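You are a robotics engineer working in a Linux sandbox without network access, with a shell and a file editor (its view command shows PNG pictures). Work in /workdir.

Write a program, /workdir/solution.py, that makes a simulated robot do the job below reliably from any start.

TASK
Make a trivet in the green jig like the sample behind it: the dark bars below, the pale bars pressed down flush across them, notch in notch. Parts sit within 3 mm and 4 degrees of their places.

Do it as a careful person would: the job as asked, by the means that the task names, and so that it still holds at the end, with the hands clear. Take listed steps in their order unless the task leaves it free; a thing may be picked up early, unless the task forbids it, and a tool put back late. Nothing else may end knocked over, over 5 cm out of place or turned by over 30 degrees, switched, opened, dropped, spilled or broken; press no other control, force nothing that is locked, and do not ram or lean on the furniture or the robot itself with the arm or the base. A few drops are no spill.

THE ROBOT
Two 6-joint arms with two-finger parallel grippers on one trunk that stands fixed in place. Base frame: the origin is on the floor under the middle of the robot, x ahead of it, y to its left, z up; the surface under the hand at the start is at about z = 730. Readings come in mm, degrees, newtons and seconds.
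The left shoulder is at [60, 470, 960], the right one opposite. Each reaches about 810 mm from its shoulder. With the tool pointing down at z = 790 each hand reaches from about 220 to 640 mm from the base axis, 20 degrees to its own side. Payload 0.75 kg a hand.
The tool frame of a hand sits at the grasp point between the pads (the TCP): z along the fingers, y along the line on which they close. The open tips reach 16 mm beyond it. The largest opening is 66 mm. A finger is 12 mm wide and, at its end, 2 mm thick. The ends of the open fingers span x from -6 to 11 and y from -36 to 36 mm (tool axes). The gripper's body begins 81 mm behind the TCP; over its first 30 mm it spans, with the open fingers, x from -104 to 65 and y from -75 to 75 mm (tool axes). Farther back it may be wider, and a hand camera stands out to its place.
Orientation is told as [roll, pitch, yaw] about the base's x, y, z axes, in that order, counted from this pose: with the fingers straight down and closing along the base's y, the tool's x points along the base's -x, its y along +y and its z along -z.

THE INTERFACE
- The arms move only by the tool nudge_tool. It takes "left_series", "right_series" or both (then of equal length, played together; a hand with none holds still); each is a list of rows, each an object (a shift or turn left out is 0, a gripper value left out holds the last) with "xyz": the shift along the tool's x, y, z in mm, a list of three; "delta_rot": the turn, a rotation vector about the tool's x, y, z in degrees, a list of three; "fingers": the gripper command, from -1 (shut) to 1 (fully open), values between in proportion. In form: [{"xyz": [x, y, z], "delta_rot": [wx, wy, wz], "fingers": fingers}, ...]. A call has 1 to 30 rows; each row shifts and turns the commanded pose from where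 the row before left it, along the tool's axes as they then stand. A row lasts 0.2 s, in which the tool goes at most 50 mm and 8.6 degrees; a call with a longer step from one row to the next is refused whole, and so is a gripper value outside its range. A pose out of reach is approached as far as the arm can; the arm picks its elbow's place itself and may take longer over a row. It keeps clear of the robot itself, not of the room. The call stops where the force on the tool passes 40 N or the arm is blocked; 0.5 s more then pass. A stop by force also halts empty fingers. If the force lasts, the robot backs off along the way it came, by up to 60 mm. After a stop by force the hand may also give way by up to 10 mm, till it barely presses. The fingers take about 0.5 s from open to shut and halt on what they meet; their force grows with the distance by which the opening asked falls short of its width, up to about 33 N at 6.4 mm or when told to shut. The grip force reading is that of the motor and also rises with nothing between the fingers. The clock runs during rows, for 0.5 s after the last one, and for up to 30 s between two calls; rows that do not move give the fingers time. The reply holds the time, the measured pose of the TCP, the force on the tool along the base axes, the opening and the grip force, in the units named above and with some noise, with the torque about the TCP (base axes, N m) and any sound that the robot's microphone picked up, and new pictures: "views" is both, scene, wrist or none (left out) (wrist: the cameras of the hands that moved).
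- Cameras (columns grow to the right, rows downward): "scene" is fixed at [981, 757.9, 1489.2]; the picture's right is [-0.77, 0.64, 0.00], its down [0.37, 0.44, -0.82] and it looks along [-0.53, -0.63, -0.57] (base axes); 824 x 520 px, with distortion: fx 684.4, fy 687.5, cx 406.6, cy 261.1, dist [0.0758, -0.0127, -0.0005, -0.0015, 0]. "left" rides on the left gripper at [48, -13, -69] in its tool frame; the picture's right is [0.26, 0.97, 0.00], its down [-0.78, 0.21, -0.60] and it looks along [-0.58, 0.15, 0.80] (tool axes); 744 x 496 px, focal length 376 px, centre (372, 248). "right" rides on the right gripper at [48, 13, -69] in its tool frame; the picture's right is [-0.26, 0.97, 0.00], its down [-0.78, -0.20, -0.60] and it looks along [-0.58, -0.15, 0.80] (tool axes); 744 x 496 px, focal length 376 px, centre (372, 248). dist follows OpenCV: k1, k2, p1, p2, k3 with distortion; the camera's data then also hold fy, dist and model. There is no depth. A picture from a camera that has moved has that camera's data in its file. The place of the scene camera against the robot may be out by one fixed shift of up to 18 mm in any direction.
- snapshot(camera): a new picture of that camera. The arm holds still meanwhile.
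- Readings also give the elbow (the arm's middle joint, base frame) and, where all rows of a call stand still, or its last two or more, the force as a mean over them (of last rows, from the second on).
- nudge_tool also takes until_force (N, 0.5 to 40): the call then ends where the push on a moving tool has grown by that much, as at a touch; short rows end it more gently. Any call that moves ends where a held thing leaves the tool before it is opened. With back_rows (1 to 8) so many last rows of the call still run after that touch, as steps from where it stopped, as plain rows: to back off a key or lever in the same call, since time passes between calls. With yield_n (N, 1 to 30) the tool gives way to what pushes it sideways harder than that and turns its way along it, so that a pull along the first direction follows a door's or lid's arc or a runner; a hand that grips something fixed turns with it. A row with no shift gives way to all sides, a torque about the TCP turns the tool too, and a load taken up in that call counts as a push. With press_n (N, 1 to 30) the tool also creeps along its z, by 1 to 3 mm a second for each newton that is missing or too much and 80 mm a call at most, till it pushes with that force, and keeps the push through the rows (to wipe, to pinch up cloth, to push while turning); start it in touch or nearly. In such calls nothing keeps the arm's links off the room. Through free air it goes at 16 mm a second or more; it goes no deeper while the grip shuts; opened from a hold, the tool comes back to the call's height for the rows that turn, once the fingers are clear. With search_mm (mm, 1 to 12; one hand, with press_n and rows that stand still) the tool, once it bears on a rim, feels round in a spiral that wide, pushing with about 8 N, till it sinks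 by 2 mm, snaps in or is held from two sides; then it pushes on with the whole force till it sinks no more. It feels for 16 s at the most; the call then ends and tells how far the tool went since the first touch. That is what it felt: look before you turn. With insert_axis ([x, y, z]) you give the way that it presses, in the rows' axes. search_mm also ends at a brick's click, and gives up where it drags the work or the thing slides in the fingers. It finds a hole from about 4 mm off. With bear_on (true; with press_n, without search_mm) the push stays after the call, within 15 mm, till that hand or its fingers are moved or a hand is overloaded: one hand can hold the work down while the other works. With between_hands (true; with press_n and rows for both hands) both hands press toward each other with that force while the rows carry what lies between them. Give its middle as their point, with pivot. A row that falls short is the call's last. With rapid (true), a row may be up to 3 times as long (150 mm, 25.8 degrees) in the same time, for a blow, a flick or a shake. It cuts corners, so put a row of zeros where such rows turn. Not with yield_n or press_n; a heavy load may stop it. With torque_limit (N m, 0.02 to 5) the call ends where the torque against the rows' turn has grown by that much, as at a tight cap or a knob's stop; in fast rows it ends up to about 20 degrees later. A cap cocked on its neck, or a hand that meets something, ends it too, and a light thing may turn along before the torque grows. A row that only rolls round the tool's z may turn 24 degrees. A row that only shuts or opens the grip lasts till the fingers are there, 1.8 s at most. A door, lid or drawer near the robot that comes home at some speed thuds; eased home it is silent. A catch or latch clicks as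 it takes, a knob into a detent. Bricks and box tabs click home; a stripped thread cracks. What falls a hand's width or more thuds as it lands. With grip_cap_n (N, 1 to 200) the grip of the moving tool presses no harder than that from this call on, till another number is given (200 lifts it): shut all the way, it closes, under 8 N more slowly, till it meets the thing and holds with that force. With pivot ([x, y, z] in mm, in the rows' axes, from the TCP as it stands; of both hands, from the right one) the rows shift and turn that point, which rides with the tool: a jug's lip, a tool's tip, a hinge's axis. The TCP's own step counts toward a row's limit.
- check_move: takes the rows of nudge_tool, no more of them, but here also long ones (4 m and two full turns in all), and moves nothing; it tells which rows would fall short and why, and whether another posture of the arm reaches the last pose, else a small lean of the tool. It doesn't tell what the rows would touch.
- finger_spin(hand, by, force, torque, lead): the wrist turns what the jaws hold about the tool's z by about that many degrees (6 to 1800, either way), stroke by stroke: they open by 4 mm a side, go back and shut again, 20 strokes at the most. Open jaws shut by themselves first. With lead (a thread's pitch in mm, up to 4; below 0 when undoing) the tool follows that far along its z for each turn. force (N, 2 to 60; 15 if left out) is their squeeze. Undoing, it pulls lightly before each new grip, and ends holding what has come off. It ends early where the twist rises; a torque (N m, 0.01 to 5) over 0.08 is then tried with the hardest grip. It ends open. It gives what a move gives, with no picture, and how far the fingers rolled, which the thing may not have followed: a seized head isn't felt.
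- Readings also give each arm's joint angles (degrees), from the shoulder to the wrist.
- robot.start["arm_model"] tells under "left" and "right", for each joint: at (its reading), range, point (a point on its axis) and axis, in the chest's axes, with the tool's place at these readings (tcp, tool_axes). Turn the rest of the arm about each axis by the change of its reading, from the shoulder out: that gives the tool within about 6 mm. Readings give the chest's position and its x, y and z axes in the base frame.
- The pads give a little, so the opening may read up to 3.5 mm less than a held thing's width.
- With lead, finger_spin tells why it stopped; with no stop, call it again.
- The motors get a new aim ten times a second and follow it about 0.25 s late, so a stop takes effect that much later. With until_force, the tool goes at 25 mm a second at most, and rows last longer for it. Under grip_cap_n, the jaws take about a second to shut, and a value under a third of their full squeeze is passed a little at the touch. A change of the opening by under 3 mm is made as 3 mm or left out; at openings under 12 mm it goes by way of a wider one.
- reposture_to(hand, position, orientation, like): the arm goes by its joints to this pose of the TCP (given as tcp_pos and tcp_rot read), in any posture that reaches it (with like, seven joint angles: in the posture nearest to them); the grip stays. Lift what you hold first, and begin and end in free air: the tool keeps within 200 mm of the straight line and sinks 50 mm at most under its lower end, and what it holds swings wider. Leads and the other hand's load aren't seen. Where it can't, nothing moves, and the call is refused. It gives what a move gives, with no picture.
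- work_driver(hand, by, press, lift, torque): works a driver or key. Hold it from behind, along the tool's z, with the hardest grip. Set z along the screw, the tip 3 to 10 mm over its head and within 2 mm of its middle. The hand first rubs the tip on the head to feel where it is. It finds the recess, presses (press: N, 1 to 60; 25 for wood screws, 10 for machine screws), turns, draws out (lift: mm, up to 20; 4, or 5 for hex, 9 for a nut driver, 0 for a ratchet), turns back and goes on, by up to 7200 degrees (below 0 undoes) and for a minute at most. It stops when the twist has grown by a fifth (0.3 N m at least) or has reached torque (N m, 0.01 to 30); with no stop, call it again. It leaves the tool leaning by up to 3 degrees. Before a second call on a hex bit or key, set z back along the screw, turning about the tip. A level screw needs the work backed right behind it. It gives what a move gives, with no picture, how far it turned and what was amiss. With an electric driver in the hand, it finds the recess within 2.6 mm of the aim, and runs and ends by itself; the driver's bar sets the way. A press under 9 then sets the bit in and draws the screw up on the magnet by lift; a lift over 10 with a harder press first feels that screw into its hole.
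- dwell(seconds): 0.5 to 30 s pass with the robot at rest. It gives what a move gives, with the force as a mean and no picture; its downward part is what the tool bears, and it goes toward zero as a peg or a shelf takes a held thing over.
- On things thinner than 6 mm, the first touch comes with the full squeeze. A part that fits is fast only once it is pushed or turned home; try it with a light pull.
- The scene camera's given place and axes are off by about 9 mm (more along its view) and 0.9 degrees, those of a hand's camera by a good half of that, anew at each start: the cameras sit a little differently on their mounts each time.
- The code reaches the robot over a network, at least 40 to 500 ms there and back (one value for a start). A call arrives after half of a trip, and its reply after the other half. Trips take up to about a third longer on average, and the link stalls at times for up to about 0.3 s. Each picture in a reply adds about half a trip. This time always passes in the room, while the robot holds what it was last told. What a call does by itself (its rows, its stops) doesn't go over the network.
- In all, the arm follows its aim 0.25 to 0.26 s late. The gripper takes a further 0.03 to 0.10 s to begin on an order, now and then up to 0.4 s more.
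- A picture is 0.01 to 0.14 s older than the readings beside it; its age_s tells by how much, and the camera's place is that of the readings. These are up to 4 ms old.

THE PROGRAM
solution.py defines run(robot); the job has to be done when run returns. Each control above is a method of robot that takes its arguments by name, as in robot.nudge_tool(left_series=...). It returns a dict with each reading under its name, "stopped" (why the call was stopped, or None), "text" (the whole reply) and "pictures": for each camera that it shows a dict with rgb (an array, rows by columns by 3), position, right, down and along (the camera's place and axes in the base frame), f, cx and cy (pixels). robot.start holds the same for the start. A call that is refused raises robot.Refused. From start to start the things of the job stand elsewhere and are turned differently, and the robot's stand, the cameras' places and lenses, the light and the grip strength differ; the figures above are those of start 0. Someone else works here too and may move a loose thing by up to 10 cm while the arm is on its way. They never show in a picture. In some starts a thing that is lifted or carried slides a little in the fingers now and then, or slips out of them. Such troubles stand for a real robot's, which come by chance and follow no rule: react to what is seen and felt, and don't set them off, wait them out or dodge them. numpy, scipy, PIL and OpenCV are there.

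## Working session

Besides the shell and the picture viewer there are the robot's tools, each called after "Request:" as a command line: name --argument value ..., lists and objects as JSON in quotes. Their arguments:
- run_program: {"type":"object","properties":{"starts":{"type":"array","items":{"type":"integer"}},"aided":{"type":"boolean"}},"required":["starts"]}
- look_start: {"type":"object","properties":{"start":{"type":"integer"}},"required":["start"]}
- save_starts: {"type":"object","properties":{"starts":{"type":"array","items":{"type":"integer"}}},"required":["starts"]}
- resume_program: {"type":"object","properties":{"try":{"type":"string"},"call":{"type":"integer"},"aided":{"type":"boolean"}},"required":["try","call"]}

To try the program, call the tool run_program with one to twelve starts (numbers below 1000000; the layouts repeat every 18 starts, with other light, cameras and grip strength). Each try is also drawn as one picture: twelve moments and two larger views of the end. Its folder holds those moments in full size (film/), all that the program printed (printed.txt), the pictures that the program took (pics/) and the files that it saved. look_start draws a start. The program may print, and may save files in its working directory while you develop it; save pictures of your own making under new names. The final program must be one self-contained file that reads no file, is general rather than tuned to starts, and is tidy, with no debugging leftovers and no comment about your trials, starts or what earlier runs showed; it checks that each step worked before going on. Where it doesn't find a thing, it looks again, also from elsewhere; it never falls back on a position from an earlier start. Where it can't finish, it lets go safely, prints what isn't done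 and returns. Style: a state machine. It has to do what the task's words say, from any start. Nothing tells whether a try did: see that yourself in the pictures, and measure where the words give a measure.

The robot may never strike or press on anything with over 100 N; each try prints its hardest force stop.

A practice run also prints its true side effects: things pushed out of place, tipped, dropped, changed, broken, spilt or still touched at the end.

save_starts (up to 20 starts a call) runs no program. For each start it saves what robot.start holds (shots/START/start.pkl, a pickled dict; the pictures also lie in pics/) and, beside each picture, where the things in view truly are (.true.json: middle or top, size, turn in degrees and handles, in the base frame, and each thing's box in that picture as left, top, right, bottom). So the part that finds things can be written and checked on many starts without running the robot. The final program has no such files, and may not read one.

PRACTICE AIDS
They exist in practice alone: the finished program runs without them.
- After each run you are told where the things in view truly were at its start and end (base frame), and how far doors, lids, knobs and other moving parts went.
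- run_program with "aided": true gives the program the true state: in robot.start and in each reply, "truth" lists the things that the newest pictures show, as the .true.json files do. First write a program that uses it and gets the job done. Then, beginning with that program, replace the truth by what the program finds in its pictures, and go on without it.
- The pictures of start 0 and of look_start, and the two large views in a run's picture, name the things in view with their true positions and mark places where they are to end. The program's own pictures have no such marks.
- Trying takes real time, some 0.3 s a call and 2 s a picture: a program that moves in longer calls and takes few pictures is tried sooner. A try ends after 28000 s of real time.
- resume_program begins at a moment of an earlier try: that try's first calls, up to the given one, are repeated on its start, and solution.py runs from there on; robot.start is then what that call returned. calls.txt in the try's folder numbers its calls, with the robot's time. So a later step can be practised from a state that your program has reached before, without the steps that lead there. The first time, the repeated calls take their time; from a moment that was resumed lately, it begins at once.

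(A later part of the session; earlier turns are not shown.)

View /workdir/pics/scenes0.png

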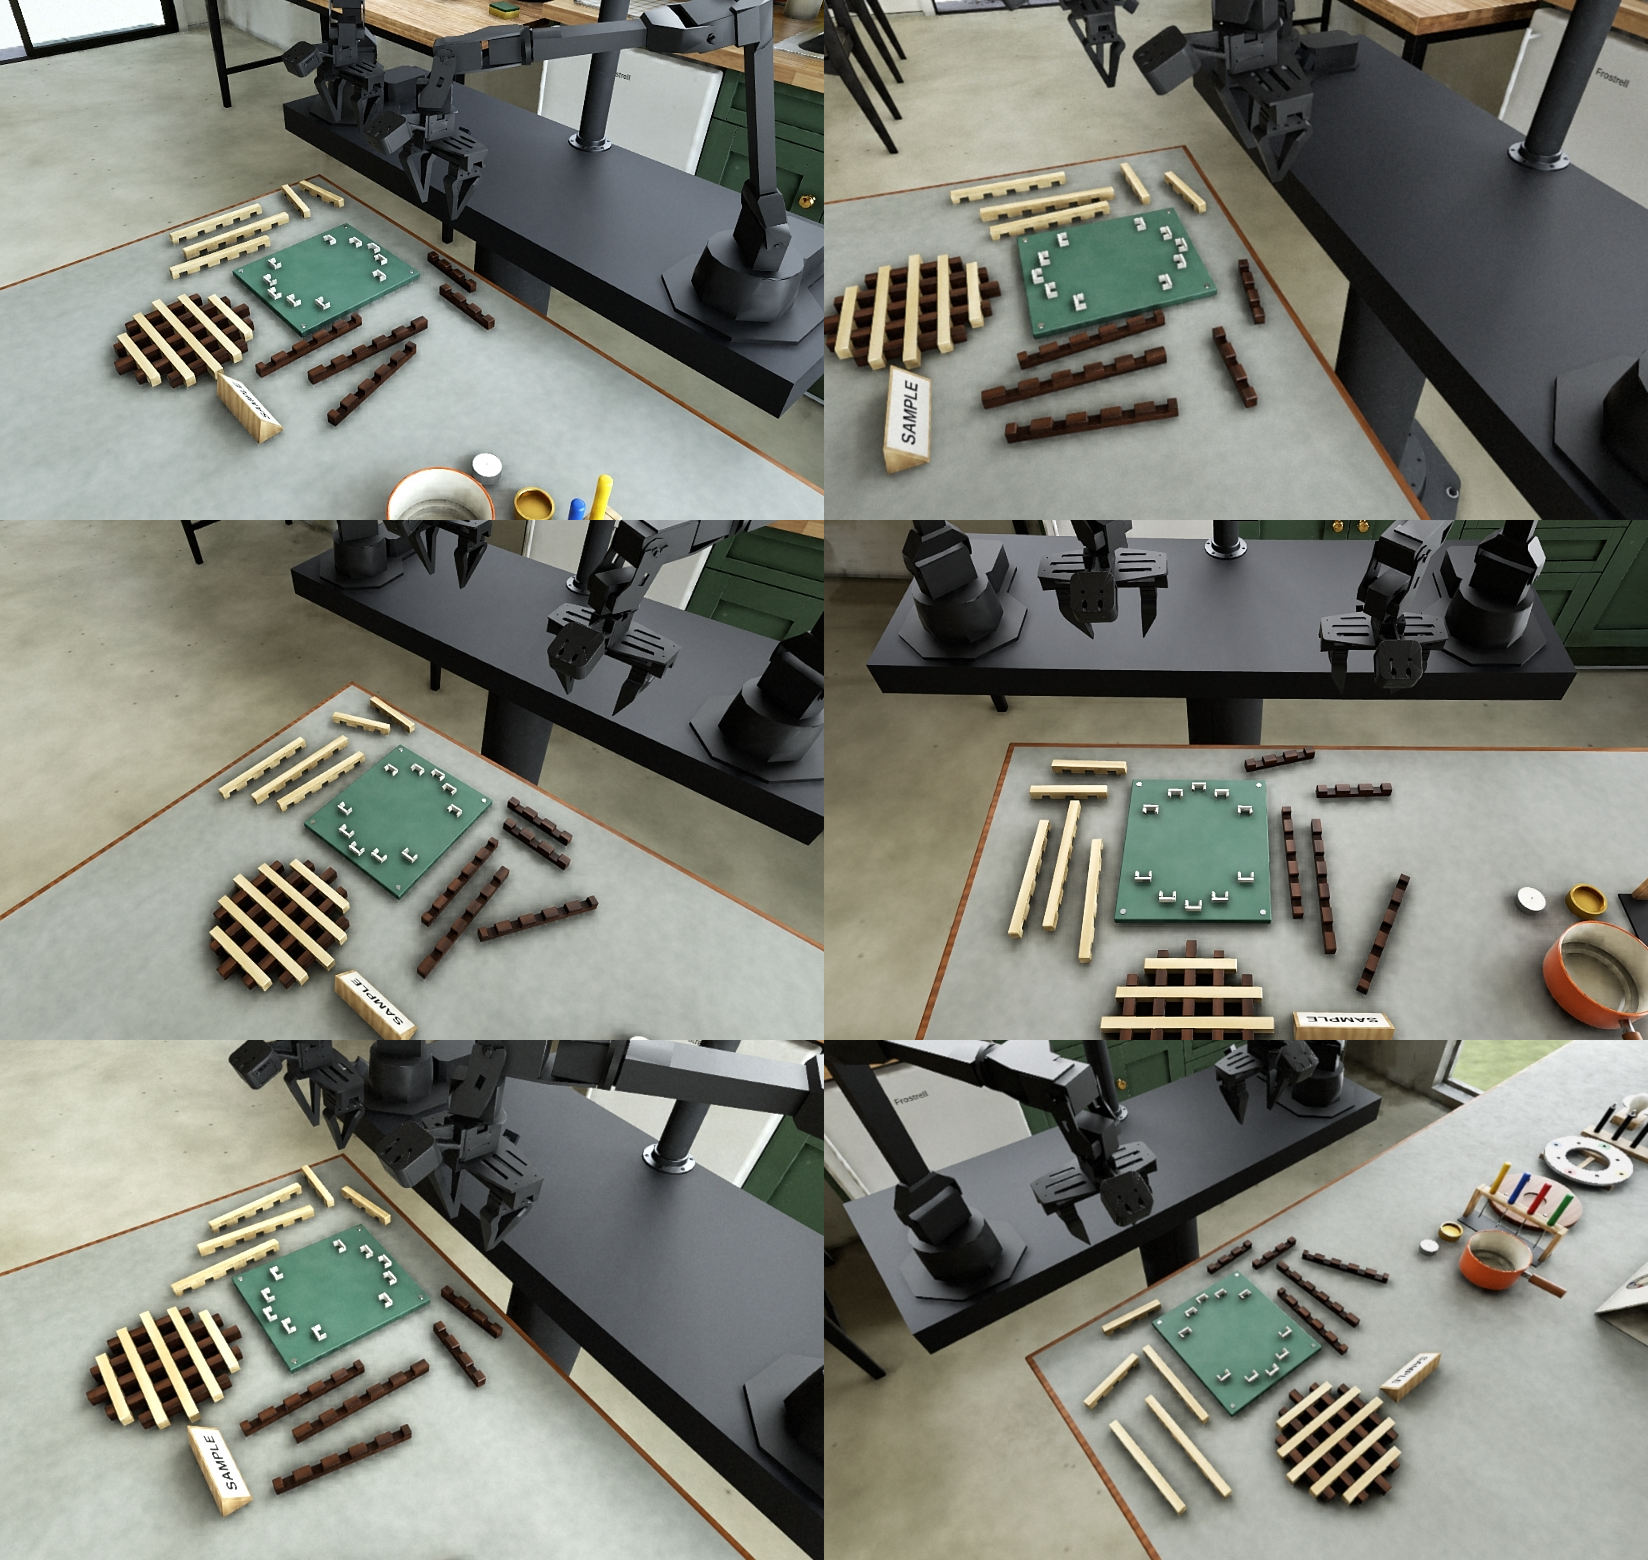

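View /workdir/pics/scenes1.png

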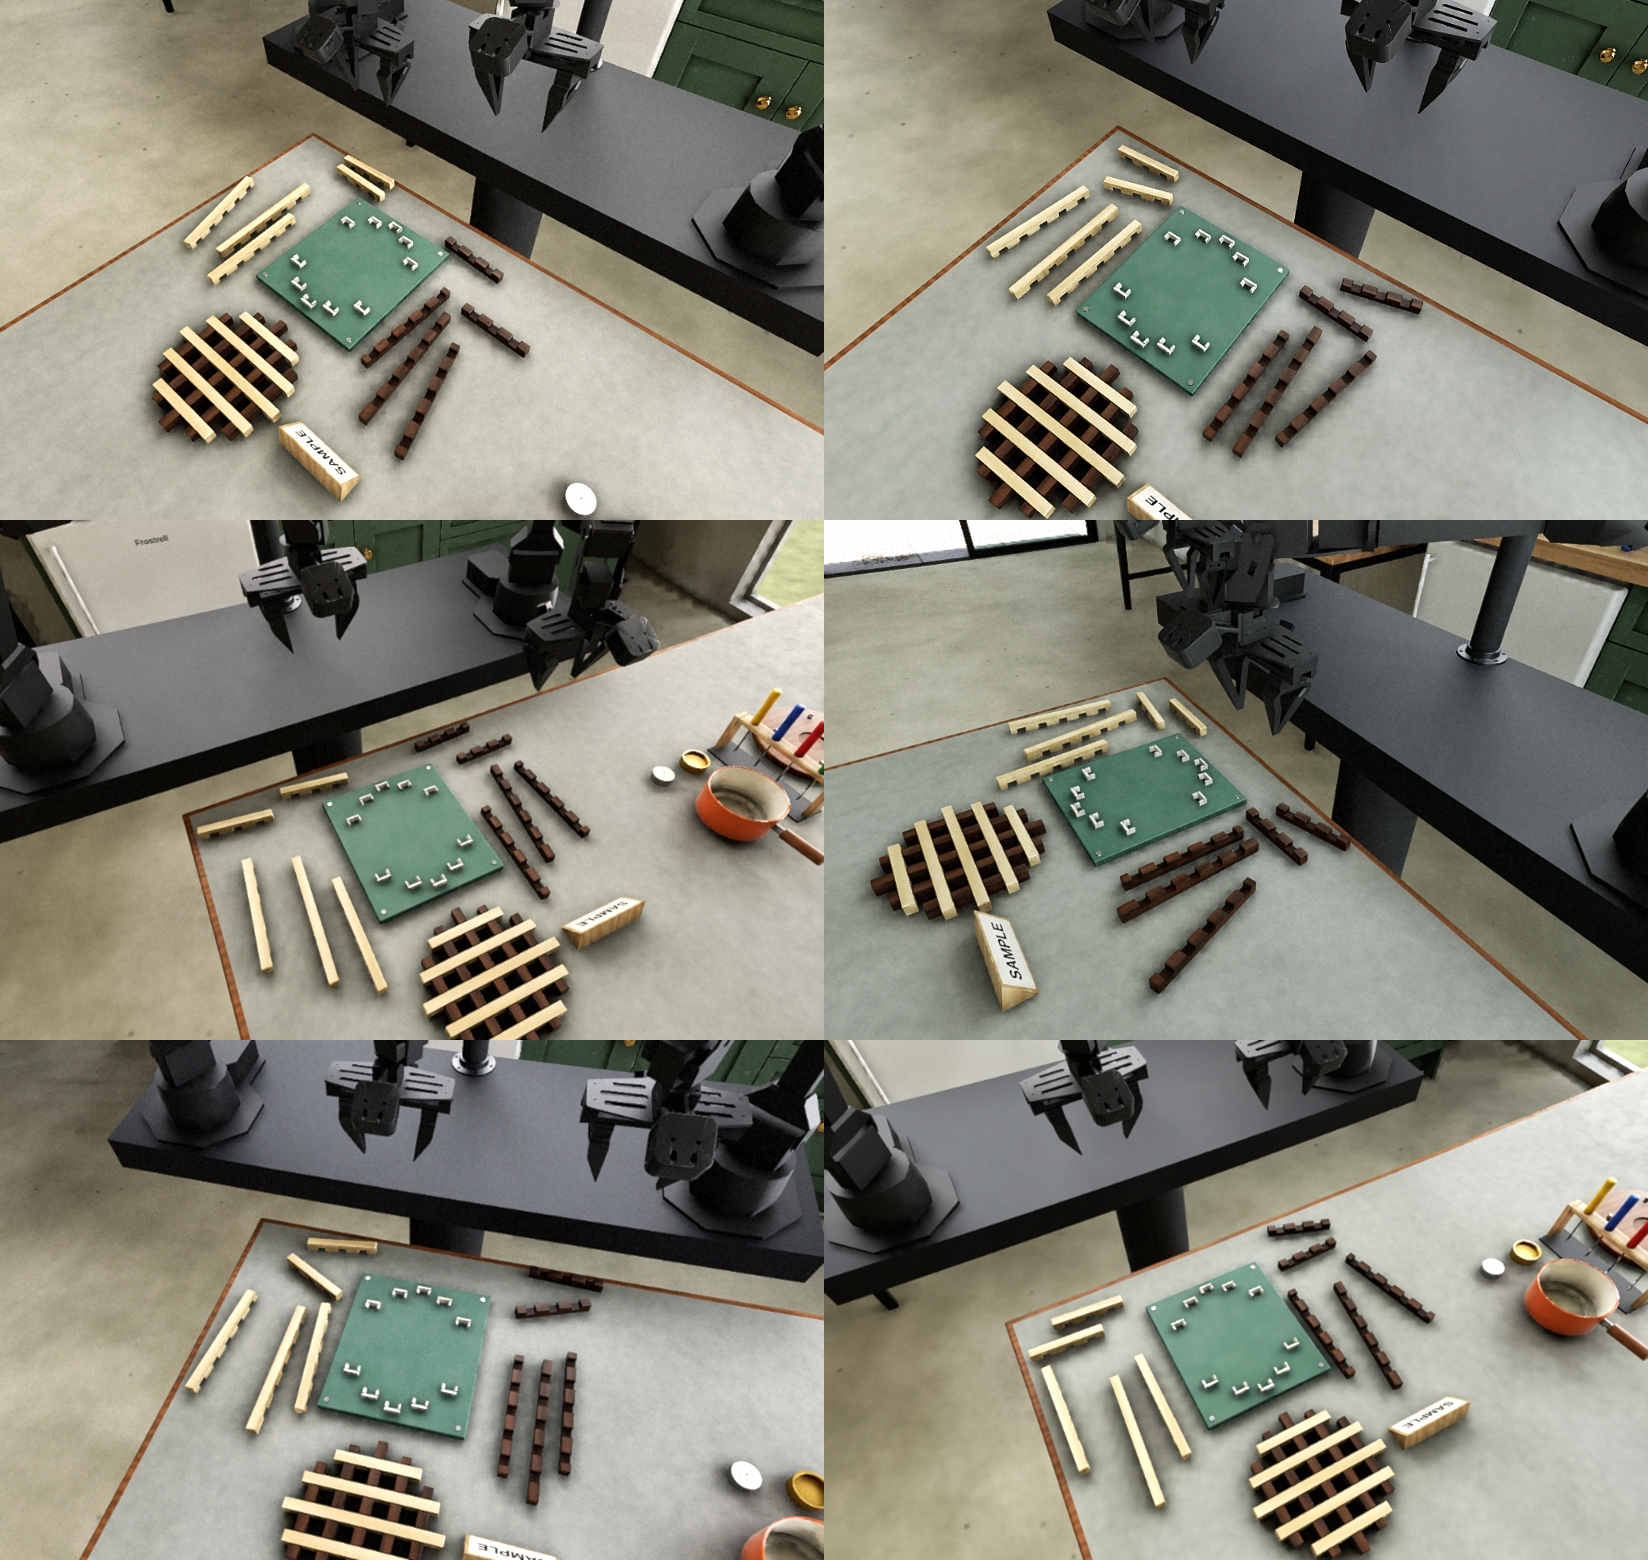

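View /workdir/pics/scenes2.png

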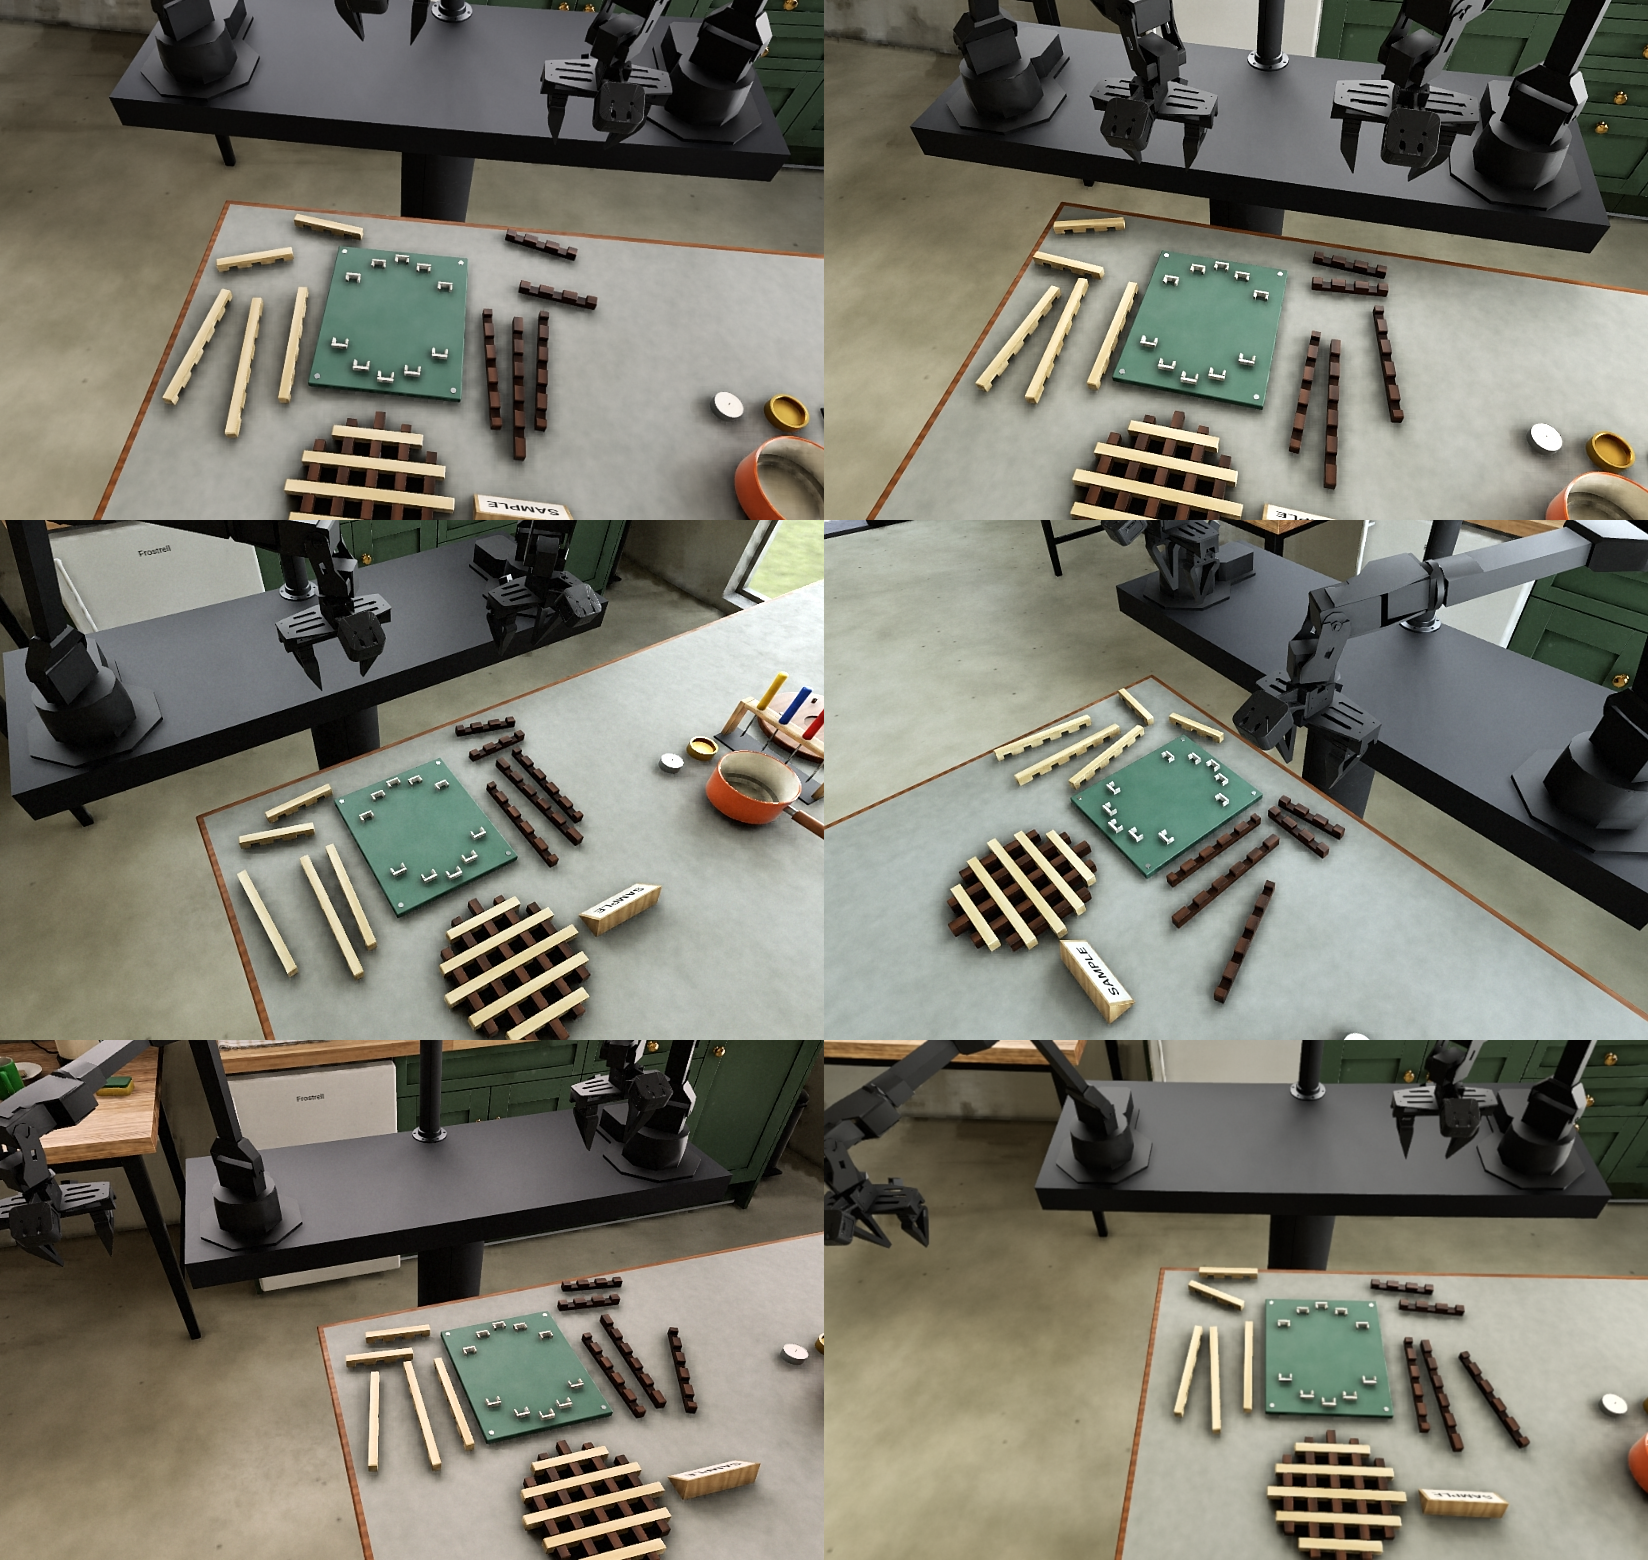

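```bash
cd /workdir; mkdir -p dev; cat > dev/base0.py <<'EOF'
import numpy as np, pickle
from scipy.spatial.transform import Rotation as Rot
R0=np.diag([-1.,1,-1])
def rot_of(rpy): return Rot.from_euler('xyz',rpy,degrees=True).as_matrix()@R0
class Arm:
    def __init__(s,robot,side):
        s.r=robot; s.side=side; s.last=robot.start
        s.p=np.array(robot.start[side+'_tcp_pos']); s.R=rot_of(robot.start[side+'_tcp_rot'])
    def meas(s): return np.array(s.last[s.side+'_tcp_pos']), rot_of(s.last[s.side+'_tcp_rot'])
    def go(s,p,R,step=30,astep=7,hold=2,fingers=None,views='none',**kw):
        p=np.array(p,float)
        rv=Rot.from_matrix(s.R.T@R).as_rotvec()
        n=max(1,int(np.ceil(np.linalg.norm(p-s.p)/step)),int(np.ceil(np.degrees(np.linalg.norm(rv))/astep)))
        rows=[];Rc=s.R.copy()
        for i in range(n):
            row={'xyz':(Rc.T@(p-s.p)/n).tolist(),'delta_rot':np.degrees(rv/n).tolist()}
            if fingers is not None: row['fingers']=fingers
            rows.append(row); Rc=Rc@Rot.from_rotvec(rv/n).as_matrix()
        rows+=[{'xyz':[0,0,0]}]*hold
        s.last=s.r.nudge_tool(**{s.side+'_series':rows},views=views,**kw)
        s.p=p;s.R=R
        mp,mR=s.meas()
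        print(s.side,'t',s.last['clock'],'cmd',p.round(1),'err',(mp-p).round(1),'rot err',np.degrees(Rot.from_matrix(mR@R.T).as_rotvec()).round(2),'F',s.last[s.side+'_contact_force'],'w',s.last[s.side+'_grip_width'],s.last['stopped'])
        return s.last
LOG=[]
def keep(tag,rep):
    LOG.append((tag,rep)); 
def dump(): pickle.dump(LOG,open('log.pkl','wb'))
EOF
cat dev/base0.py > solution.py; cat >> solution.py <<'EOF'
def run(robot):
    print([a for a in dir(robot) if not a.startswith('_')])
    print(robot.start.get('truth'))
    a=Arm(robot,'right'); l=Arm(robot,'left')
    l.go([330,330,950],rot_of([0,0,0]))
    for p,rpy in [([400,-90,950],[0,20,0]),([400,-90,880],[0,30,0]),([380,-90,850],[0,0,0]),([380,-90,800],[0,0,0]),([480,-90,790],[0,30,0]),([420,-90,800],[0,0,90]),([690,-90,820],[0,0,0]),([640,-90,800],[0,0,0])]:
        r=a.go(p,rot_of(rpy),views='wrist'); keep('r',r)
    print(r['text']); print(r.keys())
    a.go([500,-305,830],rot_of([0,0,0]),views='wrist')
    r=a.go([478,-305,780],rot_of([0,0,0]),views='wrist',fingers=-0.1); keep('r',r)
    r=a.go([478,-305,780],rot_of([0,0,0]),views='wrist',fingers=-0.55); keep('r',r)
    r=a.go([478,-305,780],rot_of([0,0,0]),views='wrist',fingers=-1); keep('r',r)
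    r=l.go([484,120,830],rot_of([0,0,0]),views='wrist',fingers=0); keep('l',r)
    r=l.go([484,120,780],rot_of([0,0,0]),views='both',fingers=0); keep('l',r)
    print(r.get('truth'))
    dump()
EOF
```

```text
(no output)
```

Request:
run_program --starts '[0]' --aided true

```text
start 0: the program ran to its end; ended at 31 s after 15 calls; force stops 0; side effects: none; picture: runs/002_start0/film.png
truly, at the start (base frame, mm): long trivet bar middle [484.0, 120.0, 739.0], turned -4.0 degrees; medium trivet bar middle [549.0, 51.0, 739.0], turned 0.0 degrees; medium trivet bar middle [524.0, 180.0, 739.0], turned 12.0 degrees; short trivet bar middle [245.0, 53.0, 739.0], turned -95.0 degrees; short trivet bar middle [295.0, 142.0, 739.0], turned -93.0 degrees; long trivet bar middle [478.0, -305.0, 739.0], turned -2.0 degrees; medium trivet bar middle [538.0, -258.0, 739.0], turned 175.0 degrees; medium trivet bar middle [488.0, -369.0, 739.0], turned -2.0 degrees; short trivet bar middle [262.0, -335.0, 739.0], turned -81.0 degrees; short trivet bar middle [321.0, -344.0, 739.0], turned -101.0 degrees; tea light middle [510.0, 397.0, 738.0], turned -90.0 degrees; sample sign middle [690.0, 105.0, 750.0], turned -90.0 degrees; burner cup middle [510.0, 475.0, 739.0], turned -90.0 degrees; fondue pot middle [670.0, 435.0, 765.0], turned 0.0 degrees; fondue fork middle [524.0, 560.0, 818.0], turned -90.0 degrees; sample trivet middle [690.0, -90.0, 739.0], turned -90.0 degrees
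truly, at the end (base frame, mm): long trivet bar middle [484.0, 120.0, 739.0], turned -4.0 degrees; medium trivet bar middle [549.0, 51.0, 739.0], turned 0.0 degrees; medium trivet bar middle [524.0, 180.0, 739.0], turned 12.0 degrees; short trivet bar middle [245.0, 53.0, 739.0], turned -95.0 degrees; short trivet bar middle [295.0, 142.0, 739.0], turned -93.0 degrees; long trivet bar middle [478.0, -305.0, 739.0], turned -2.0 degrees; medium trivet bar middle [538.0, -258.0, 739.0], turned 175.0 degrees; medium trivet bar middle [488.0, -369.0, 739.0], turned -2.0 degrees; short trivet bar middle [262.0, -335.0, 739.0], turned -81.0 degrees; short trivet bar middle [321.0, -344.0, 739.0], turned -101.0 degrees; sample sign middle [690.0, 105.0, 750.0], turned -90.0 degrees; tea light middle [510.0, 397.0, 738.0], turned -90.0 degrees; sample trivet middle [690.0, -90.0, 739.0], turned -90.0 degrees; fondue pot middle [670.0, 435.0, 765.0], turned 0.0 degrees; burner cup middle [510.0, 475.0, 739.0], turned -90.0 degrees
 [ 478. -305.  780.] err [ 27.3 -78.2   6.1] rot err [-1.52 -8.76 34.16] F [-1.4, 0.4, 2.2] w 0.0 None
left t 29.4 cmd [484. 120. 830.] err [1.7 2.3 3.8] rot err [-0.3  0.   0. ] F [-12.1, 10.4, -0.1] w 33.1 None
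left t 30.9 cmd [484. 120. 780.] err [ 3.  -0.5  7.9] rot err [-0.5 -0.3 -0. ] F [2.7, -1.3, 3.1] w 33.1 None
[{'name': 'long trivet bar', 'centre': [484.0, 120.0, 739.0], 'size': [218.0, 14.0, 18.0], 'yaw': -4.0, 'tilt': 0, 'foot_top_z': [730.0, 748.0]}, {'name': 'medium trivet bar', 'centre': [549.0, 51.0, 739.0], 'size': [190.0, 14.0, 18.0], 'yaw': 0.0, 'tilt': 0, 'foot_top_z': [730.0, 748.0]}, {'name': 'medium trivet bar', 'centre': [524.0, 180.0, 739.0], 'size': [190.0, 14.0, 18.0], 'yaw': 12.0, 'tilt': 0, 'foot_top_z': [730.0, 748.0]}, {'name': 'short trivet bar', 'centre': [245.0, 53.0, 739.0], 'size': [124.0, 14.0, 18.0], 'yaw': -95.0, 'tilt': 0, 'foot_top_z': [730.0, 748.0]}, {'name': 'short trivet bar', 'centre': [295.0, 142.0, 739.0], 'size': [124.0, 14.0, 18.0], 'yaw': -93.0, 'tilt': 0, 'foot_top_z': [730.0, 748.0]}, {'name': 'long trivet bar', 'centre': [478.0, -305.0, 739.0], 'size': [218.0, 14.0, 18.0], 'yaw': -2.0, 'tilt': 0, 'foot_top_z': [730.0, 748.0]}, {'name': 'medium trivet bar', 'centre': [538.0, -258.0, 739.0], 'size': [190.0, 14.0, 18.0], 'yaw': 175.0, 'tilt': 0, 'foot_top_z': [730.0, 748.0]}, {'name': 'medium trivet bar', 'centre': [488.0, -369.0, 739.0], 'size': [190.0, 14.0, 18.0], 'yaw': -2.0, 'tilt': 0, 'foot_top_z': [730.0, 748.0]}, {'name': 'short trivet bar', 'centre': [262.0, -335.0, 739.0], 'size': [124.0, 14.0, 18.0], 'yaw': -81.0, 'tilt': 0, 'foot_top_z': [730.0, 748.0]}, {'name': 'short trivet bar', 'centre': [321.0, -344.0, 739.0], 'size': [124.0, 14.0, 18.0], 'yaw': -101.0, 'tilt': 0, 'foot_top_z': [730.0, 748.0]}, {'name': 'sample sign', 'centre': [690.0, 105.0, 750.0], 'size': [120.0, 40.0, 40.0], 'yaw': -90.0, 'tilt': 0, 'foot_top_z': [730.0, 770.0]}, {'name': 'tea light', 'centre': [510.0, 397.0, 738.0], 'size': [38.0, 38.0, 16.0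], 'yaw': -90.0, 'tilt': 0, 'foot_top_z': [730.0, 746.0]}, {'name': 'sample trivet', 'centre': [690.0, -90.0, 739.0], 'size': [218.0, 218.0, 18.0], 'yaw': -90.0, 'tilt': 0, 'foot_top_z': [730.0, 748.0]}, {'name': 'fondue pot', 'centre': [670.0, 435.0, 765.0], 'size': [199.0, 117.0, 70.0], 'yaw': 0.0, 'tilt': 0, 'foot_top_z': [730.0, 800.0]}, {'name': 'burner cup', 'centre': [510.0, 475.0, 739.0], 'size': [48.0, 48.0, 19.0], 'yaw': -90.0, 'tilt': 0, 'foot_top_z': [730.0, 749.0]}]
```

```bash
cd /workdir/runs/002_start0; ls . pics; cut -c1-300 printed.txt; cat calls.txt | cut -c1-200
```

```text
.:
calls.txt
film
film.png
log.pkl
pics
printed.txt
solution.py

pics:
000_left.json
000_left.png
000_right.json
000_right.png
000_scene.json
000_scene.png
002_right.json
002_right.png
003_right.json
003_right.png
005_right.json
005_right.png
006_right.json
006_right.png
007_right.json
007_right.png
009_right.json
009_right.png
010_right.json
010_right.png
012_right.json
012_right.png
013_right.json
013_right.png
014_right.json
014_right.png
016_right.json
016_right.png
017_right.json
017_right.png
018_left.json
018_left.png
020_left.json
020_left.png
020_scene.json
020_scene.png
['Refused', 'start']
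[{'name': 'long trivet bar', 'centre': [484.0, 120.0, 739.0], 'size': [218.0, 14.0, 18.0], 'yaw': -4.0, 'tilt': 0, 'foot_top_z': [730.0, 748.0]}, {'name': 'medium trivet bar', 'centre': [549.0, 51.0, 739.0], 'size': [190.0, 14.0, 18.0], 'yaw': 0.0, 'tilt': 0, 'foot_top_z': [730.0, 748.0]}, {'name': 
left t 2.2 cmd [330. 330. 950.] err [ 0.2 -3.2 -3. ] rot err [0.2 0.9 0.2] F [7.2, -5.1, 0.3] w 66.1 None
right t 4.0 cmd [400. -90. 950.] err [-0.2  1.   2.4] rot err [ 0.28 -0.4  -0.  ] F [-11.3, -11.3, -4.1] w 66.1 None
right t 5.7 cmd [400. -90. 880.] err [ 0.5 -0.3  3.4] rot err [ 0.17 -0.4  -0.2 ] F [-13.4, -10.9, -1.1] w 66.1 None
right t 7.8 cmd [380. -90. 850.] err [ -0.2  -1.8 -11.3] rot err [-1.    1.2   0.11] F [8.0, 8.7, -0.9] w 66.1 None
right t 9.3 cmd [380. -90. 800.] err [2.9 2.3 8.1] rot err [ 0.6 -0.2  0.1] F [2.2, 1.2, 3.8] w 66.1 None
right t 10.8 cmd [480. -90. 790.] err [-27.2   1.5   6.6] rot err [ 0.08 -8.5  -0.14] F [-11.5, -8.5, 1.7] w 66.1 None
right t 14.7 cmd [420. -90. 800.] err [-30.2  -3.8 -17.8] rot err [-1.22 -7.5  -0.32] F [7.5, 9.2, -3.4] w 66.1 None
right t 17.2 cmd [690. -90. 820.] err [-133.7    4.2   18.4] rot err [-1.93 -9.11 34.31] F [-0.8, -0.3, 1.9] w 66.1 None
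right t 18.9 cmd [640. -90. 800.] err [-130.8  -34.2  -18.2] rot err [-3.22 -5.36 34.4 ] F [0.3, 1.0, -3.2] w 66.1 None
clock: 18.9
left_tcp_pos: [329.4, 327.8, 947.7]
left_tcp_rot: [0.0, 0.8, 0.3]
left_contact_force: [3.9, -2.0, -1.3]
left_mean force: [3.65, -2.51, -1.22]
left_moment: [0.08, 0.03, 0.04]
left_grip_width: 66.1
left_finger_force: 0.1
left_joint angles: [27.6, -5.5, 0.0, 118.4, 0.4, 67.8, 27.7]
left_elbow: [86.8, 456.0, 1263.9]
right_tcp_pos: [509.2, -124.2, 781.8]
right_tcp_rot: [-4.6, -4.1, 34.6]
right_contact_force: [0.3, 1.0, -3.2]
right_mean force: [7.52, 5.53, -3.42]
right_moment: [-0.15, 0.23, -0.04]
right_grip_width: 66.1
right_finger_force: 0.1
right_joint angles: [39.3, 53.1, 0.0, 58.9, -5.5, 64.5, 7.0]
right_elbow: [272.9, -295.2, 1091.9]
right joints allow a turn about the tool's z of: [160.0, -180.0]
chest position: [0.0, 0.1, 960.0]
chest axes: [[1.0, 0.0, 0.0], [0.0, 1.0, 0.0], [0.0, 0.0, 1.0]]
dict_keys(['stopped', 'text', 'clock', 'left_tcp_pos', 'left_tcp_rot', 'left_contact_force', 'left_mean force', 'left_moment', 'left_grip_width', 'left_finger_force', 'left_joint angles', 'left_elbow', 'right_tcp_pos', 'right_tcp_rot', 'right_contact_force', 'right_mean force', 'right_moment', 'righ
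right t 21.8 cmd [ 500. -305.  830.] err [ 12.1 -67.3  -6.7] rot err [-1.65 -6.67 34.18] F [9.7, 2.4, -2.5] w 66.1 None
right t 23.3 cmd [ 478. -305.  780.] err [ 27.5 -77.9   6.8] rot err [-1.79 -8.62 34.05] F [1.9, 1.7, 3.1] w 30.0 None
right t 24.8 cmd [ 478. -305.  780.] err [ 27.6 -77.9   6.3] rot err [-1.85 -8.75 34.14] F [1.8, 0.7, 3.5] w 14.8 None
right t 26.2 cmd [ 478. -305.  780.] err [ 27.3 -78.2   6.1] rot err [-1.52 -8.76 34.16] F [-1.4, 0.4, 2.2] w 0.0 None
left t 29.4 cmd [484. 120. 830.] err [1.7 2.3 3.8] rot err [-0.3  0.   0. ] F [-12.1, 10.4, -0.1] w 33.1 None
left t 30.9 cmd [484. 120. 780.] err [ 3.  -0.5  7.9] rot err [-0.5 -0.3 -0. ] F [2.7, -1.3, 3.1] w 33.1 None
[{'name': 'long trivet bar', 'centre': [484.0, 120.0, 739.0], 'size': [218.0, 14.0, 18.0], 'yaw': -4.0, 'tilt': 0, 'foot_top_z': [730.0, 748.0]}, {'name': 'medium trivet bar', 'centre': [549.0, 51.0, 739.0], 'size': [190.0, 14.0, 18.0], 'yaw': 0.0, 'tilt': 0, 'foot_top_z': [730.0, 748.0]}, {'name': 
1 2.2 s nudge_tool
2 4.0 s nudge_tool
3 5.7 s nudge_tool
4 7.8 s nudge_tool
5 9.3 s nudge_tool
6 10.8 s nudge_tool
7 14.7 s nudge_tool
8 17.2 s nudge_tool
9 18.9 s nudge_tool
10 21.8 s nudge_tool
11 23.3 s nudge_tool
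12 24.8 s nudge_tool
13 26.2 s nudge_tool
14 29.4 s nudge_tool
15 30.9 s nudge_tool
```

```bash
cd /workdir; cat > dev/mont.py <<'EOF'
import sys,cv2,numpy as np
def mont(out,files,cols=2,scale=1.0):
    ims=[cv2.imread(f) if isinstance(f,str) else f for f in files]
    h=max(i.shape[0] for i in ims); w=max(i.shape[1] for i in ims)
    ims=[cv2.copyMakeBorder(i,0,h-i.shape[0],0,w-i.shape[1],cv2.BORDER_CONSTANT) for i in ims]
    while len(ims)%cols: ims.append(np.zeros_like(ims[0]))
    g=np.vstack([np.hstack(ims[i:i+cols]) for i in range(0,len(ims),cols)])
    if scale!=1: g=cv2.resize(g,None,fx=scale,fy=scale,interpolation=cv2.INTER_AREA if scale<1 else cv2.INTER_CUBIC)
    cv2.imwrite(out,g)
if __name__=='__main__':
    mont(sys.argv[1],sys.argv[4:],int(sys.argv[2]),float(sys.argv[3]))
EOF
P=runs/002_start0/pics; python3 dev/mont.py pics/m.png 2 1 $P/003_right.png $P/005_right.png $P/006_right.png $P/007_right.png $P/016_right.png $P/020_left.png
```

```text
(no output)
```

View /workdir/pics/m.png

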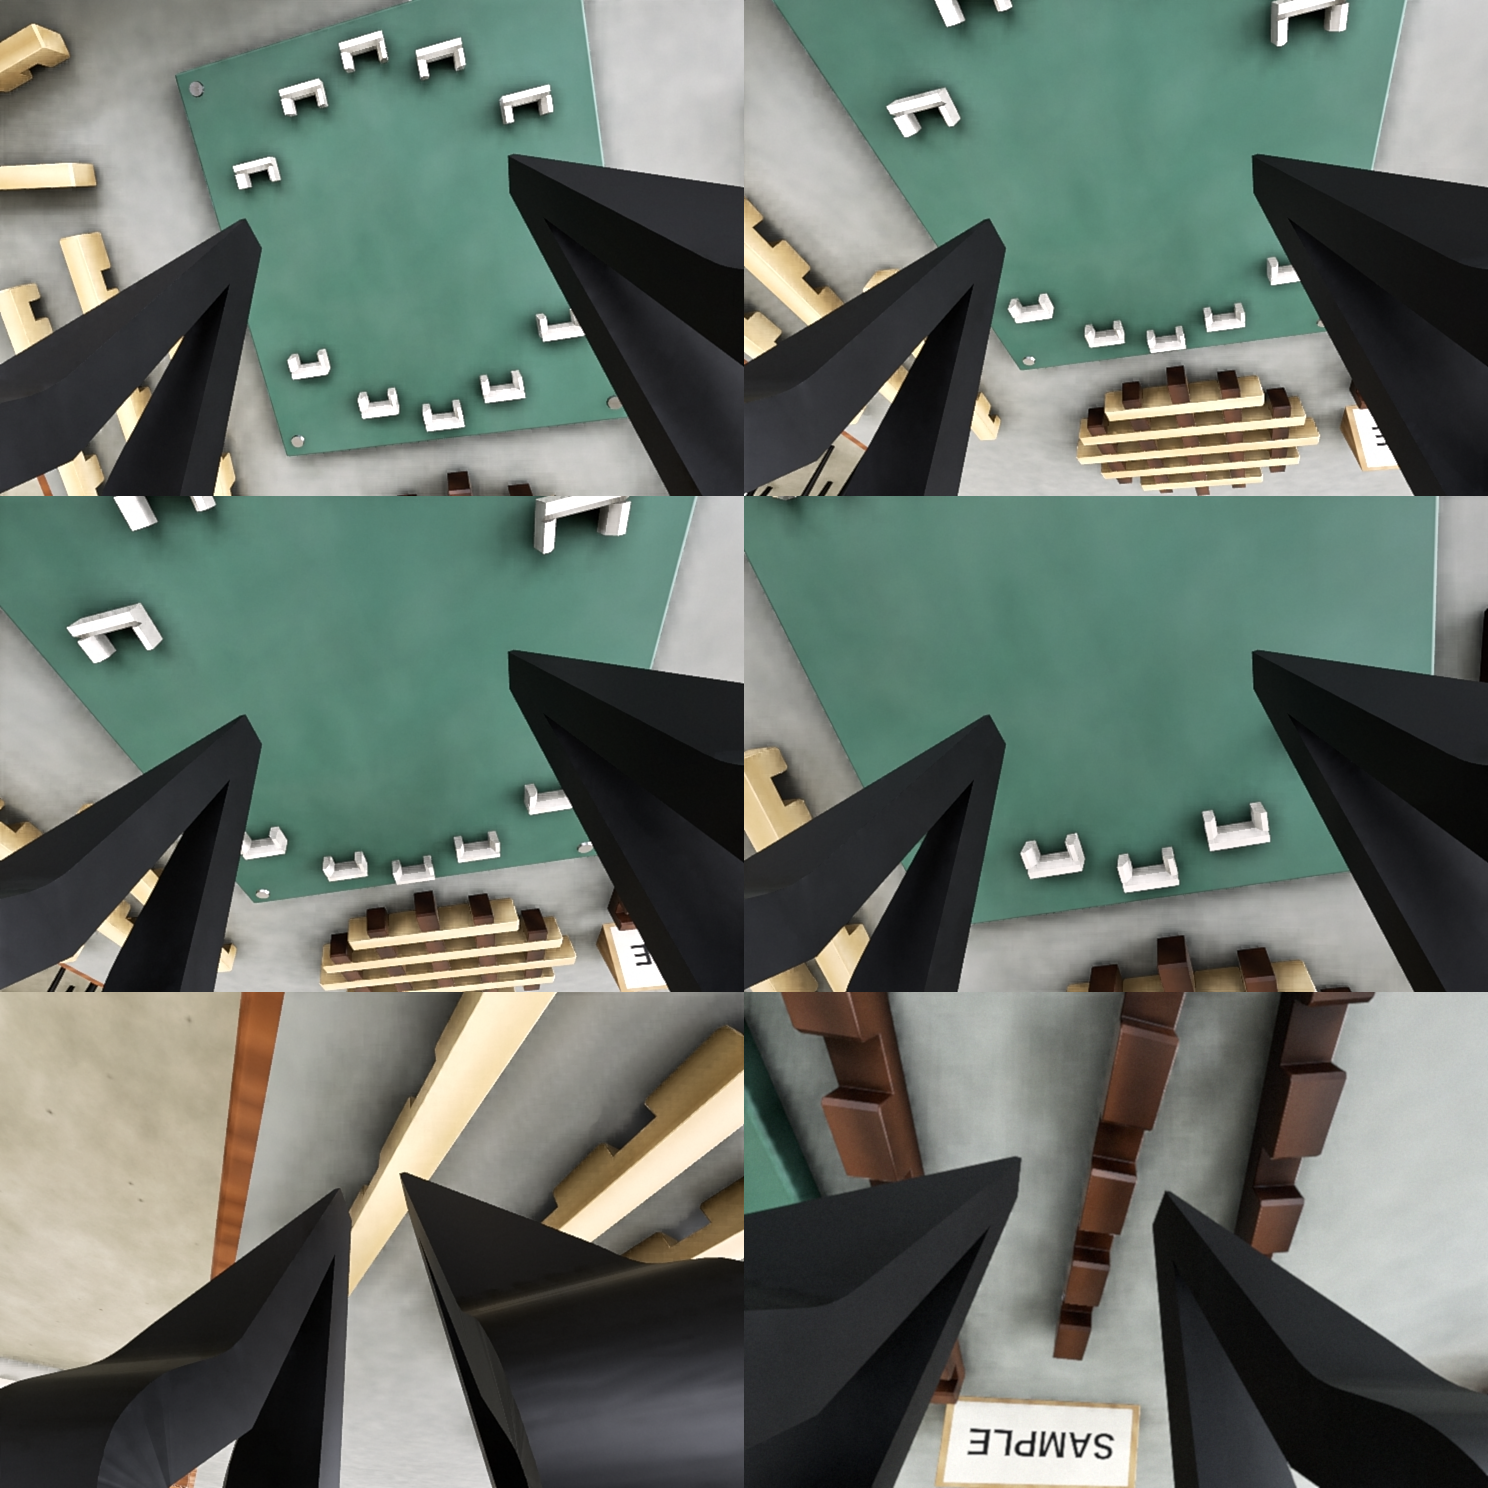

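```bash
cd /workdir; python3 -c "
import cv2,sys
sys.path.insert(0,'dev')
from mont import mont
P='runs/002_start0/pics/'
def c(f,x,y,w=150,h=100,s=5): return cv2.resize(cv2.imread(P+f)[y:y+h,x:x+w],None,fx=s,fy=s,interpolation=cv2.INTER_CUBIC)
mont('pics/m.png',[c('006_right.png',40,85),c('006_right.png',510,0),c('007_right.png',420,280),c('007_right.png',330,320),c('020_left.png',40,40),c('020_left.png',490,50)])
"
python3 - <<'EOF'
import pickle,numpy as np
d=pickle.load(open('/workdir/shots/0/start.pkl','rb'))
for s in ['left','right']:
    m=d['arm_model'][s]
    P=np.array(m['point']); 
    print(s,np.linalg.norm(P[3]-P[1]),np.linalg.norm(P[5]-P[3]),np.linalg.norm(P[4]-P[3]),np.linalg.norm(P[5]-P[4]),np.linalg.norm(np.array(m['tcp'])-P[5]))
EOF
```

```text
left 305.87057720545795 299.96523131856463 199.92421063993226 100.0410415779444 199.714471183237
right 305.85834956724653 300.0289486032973 200.0706625170217 99.95829130192253 199.71154197992664
```

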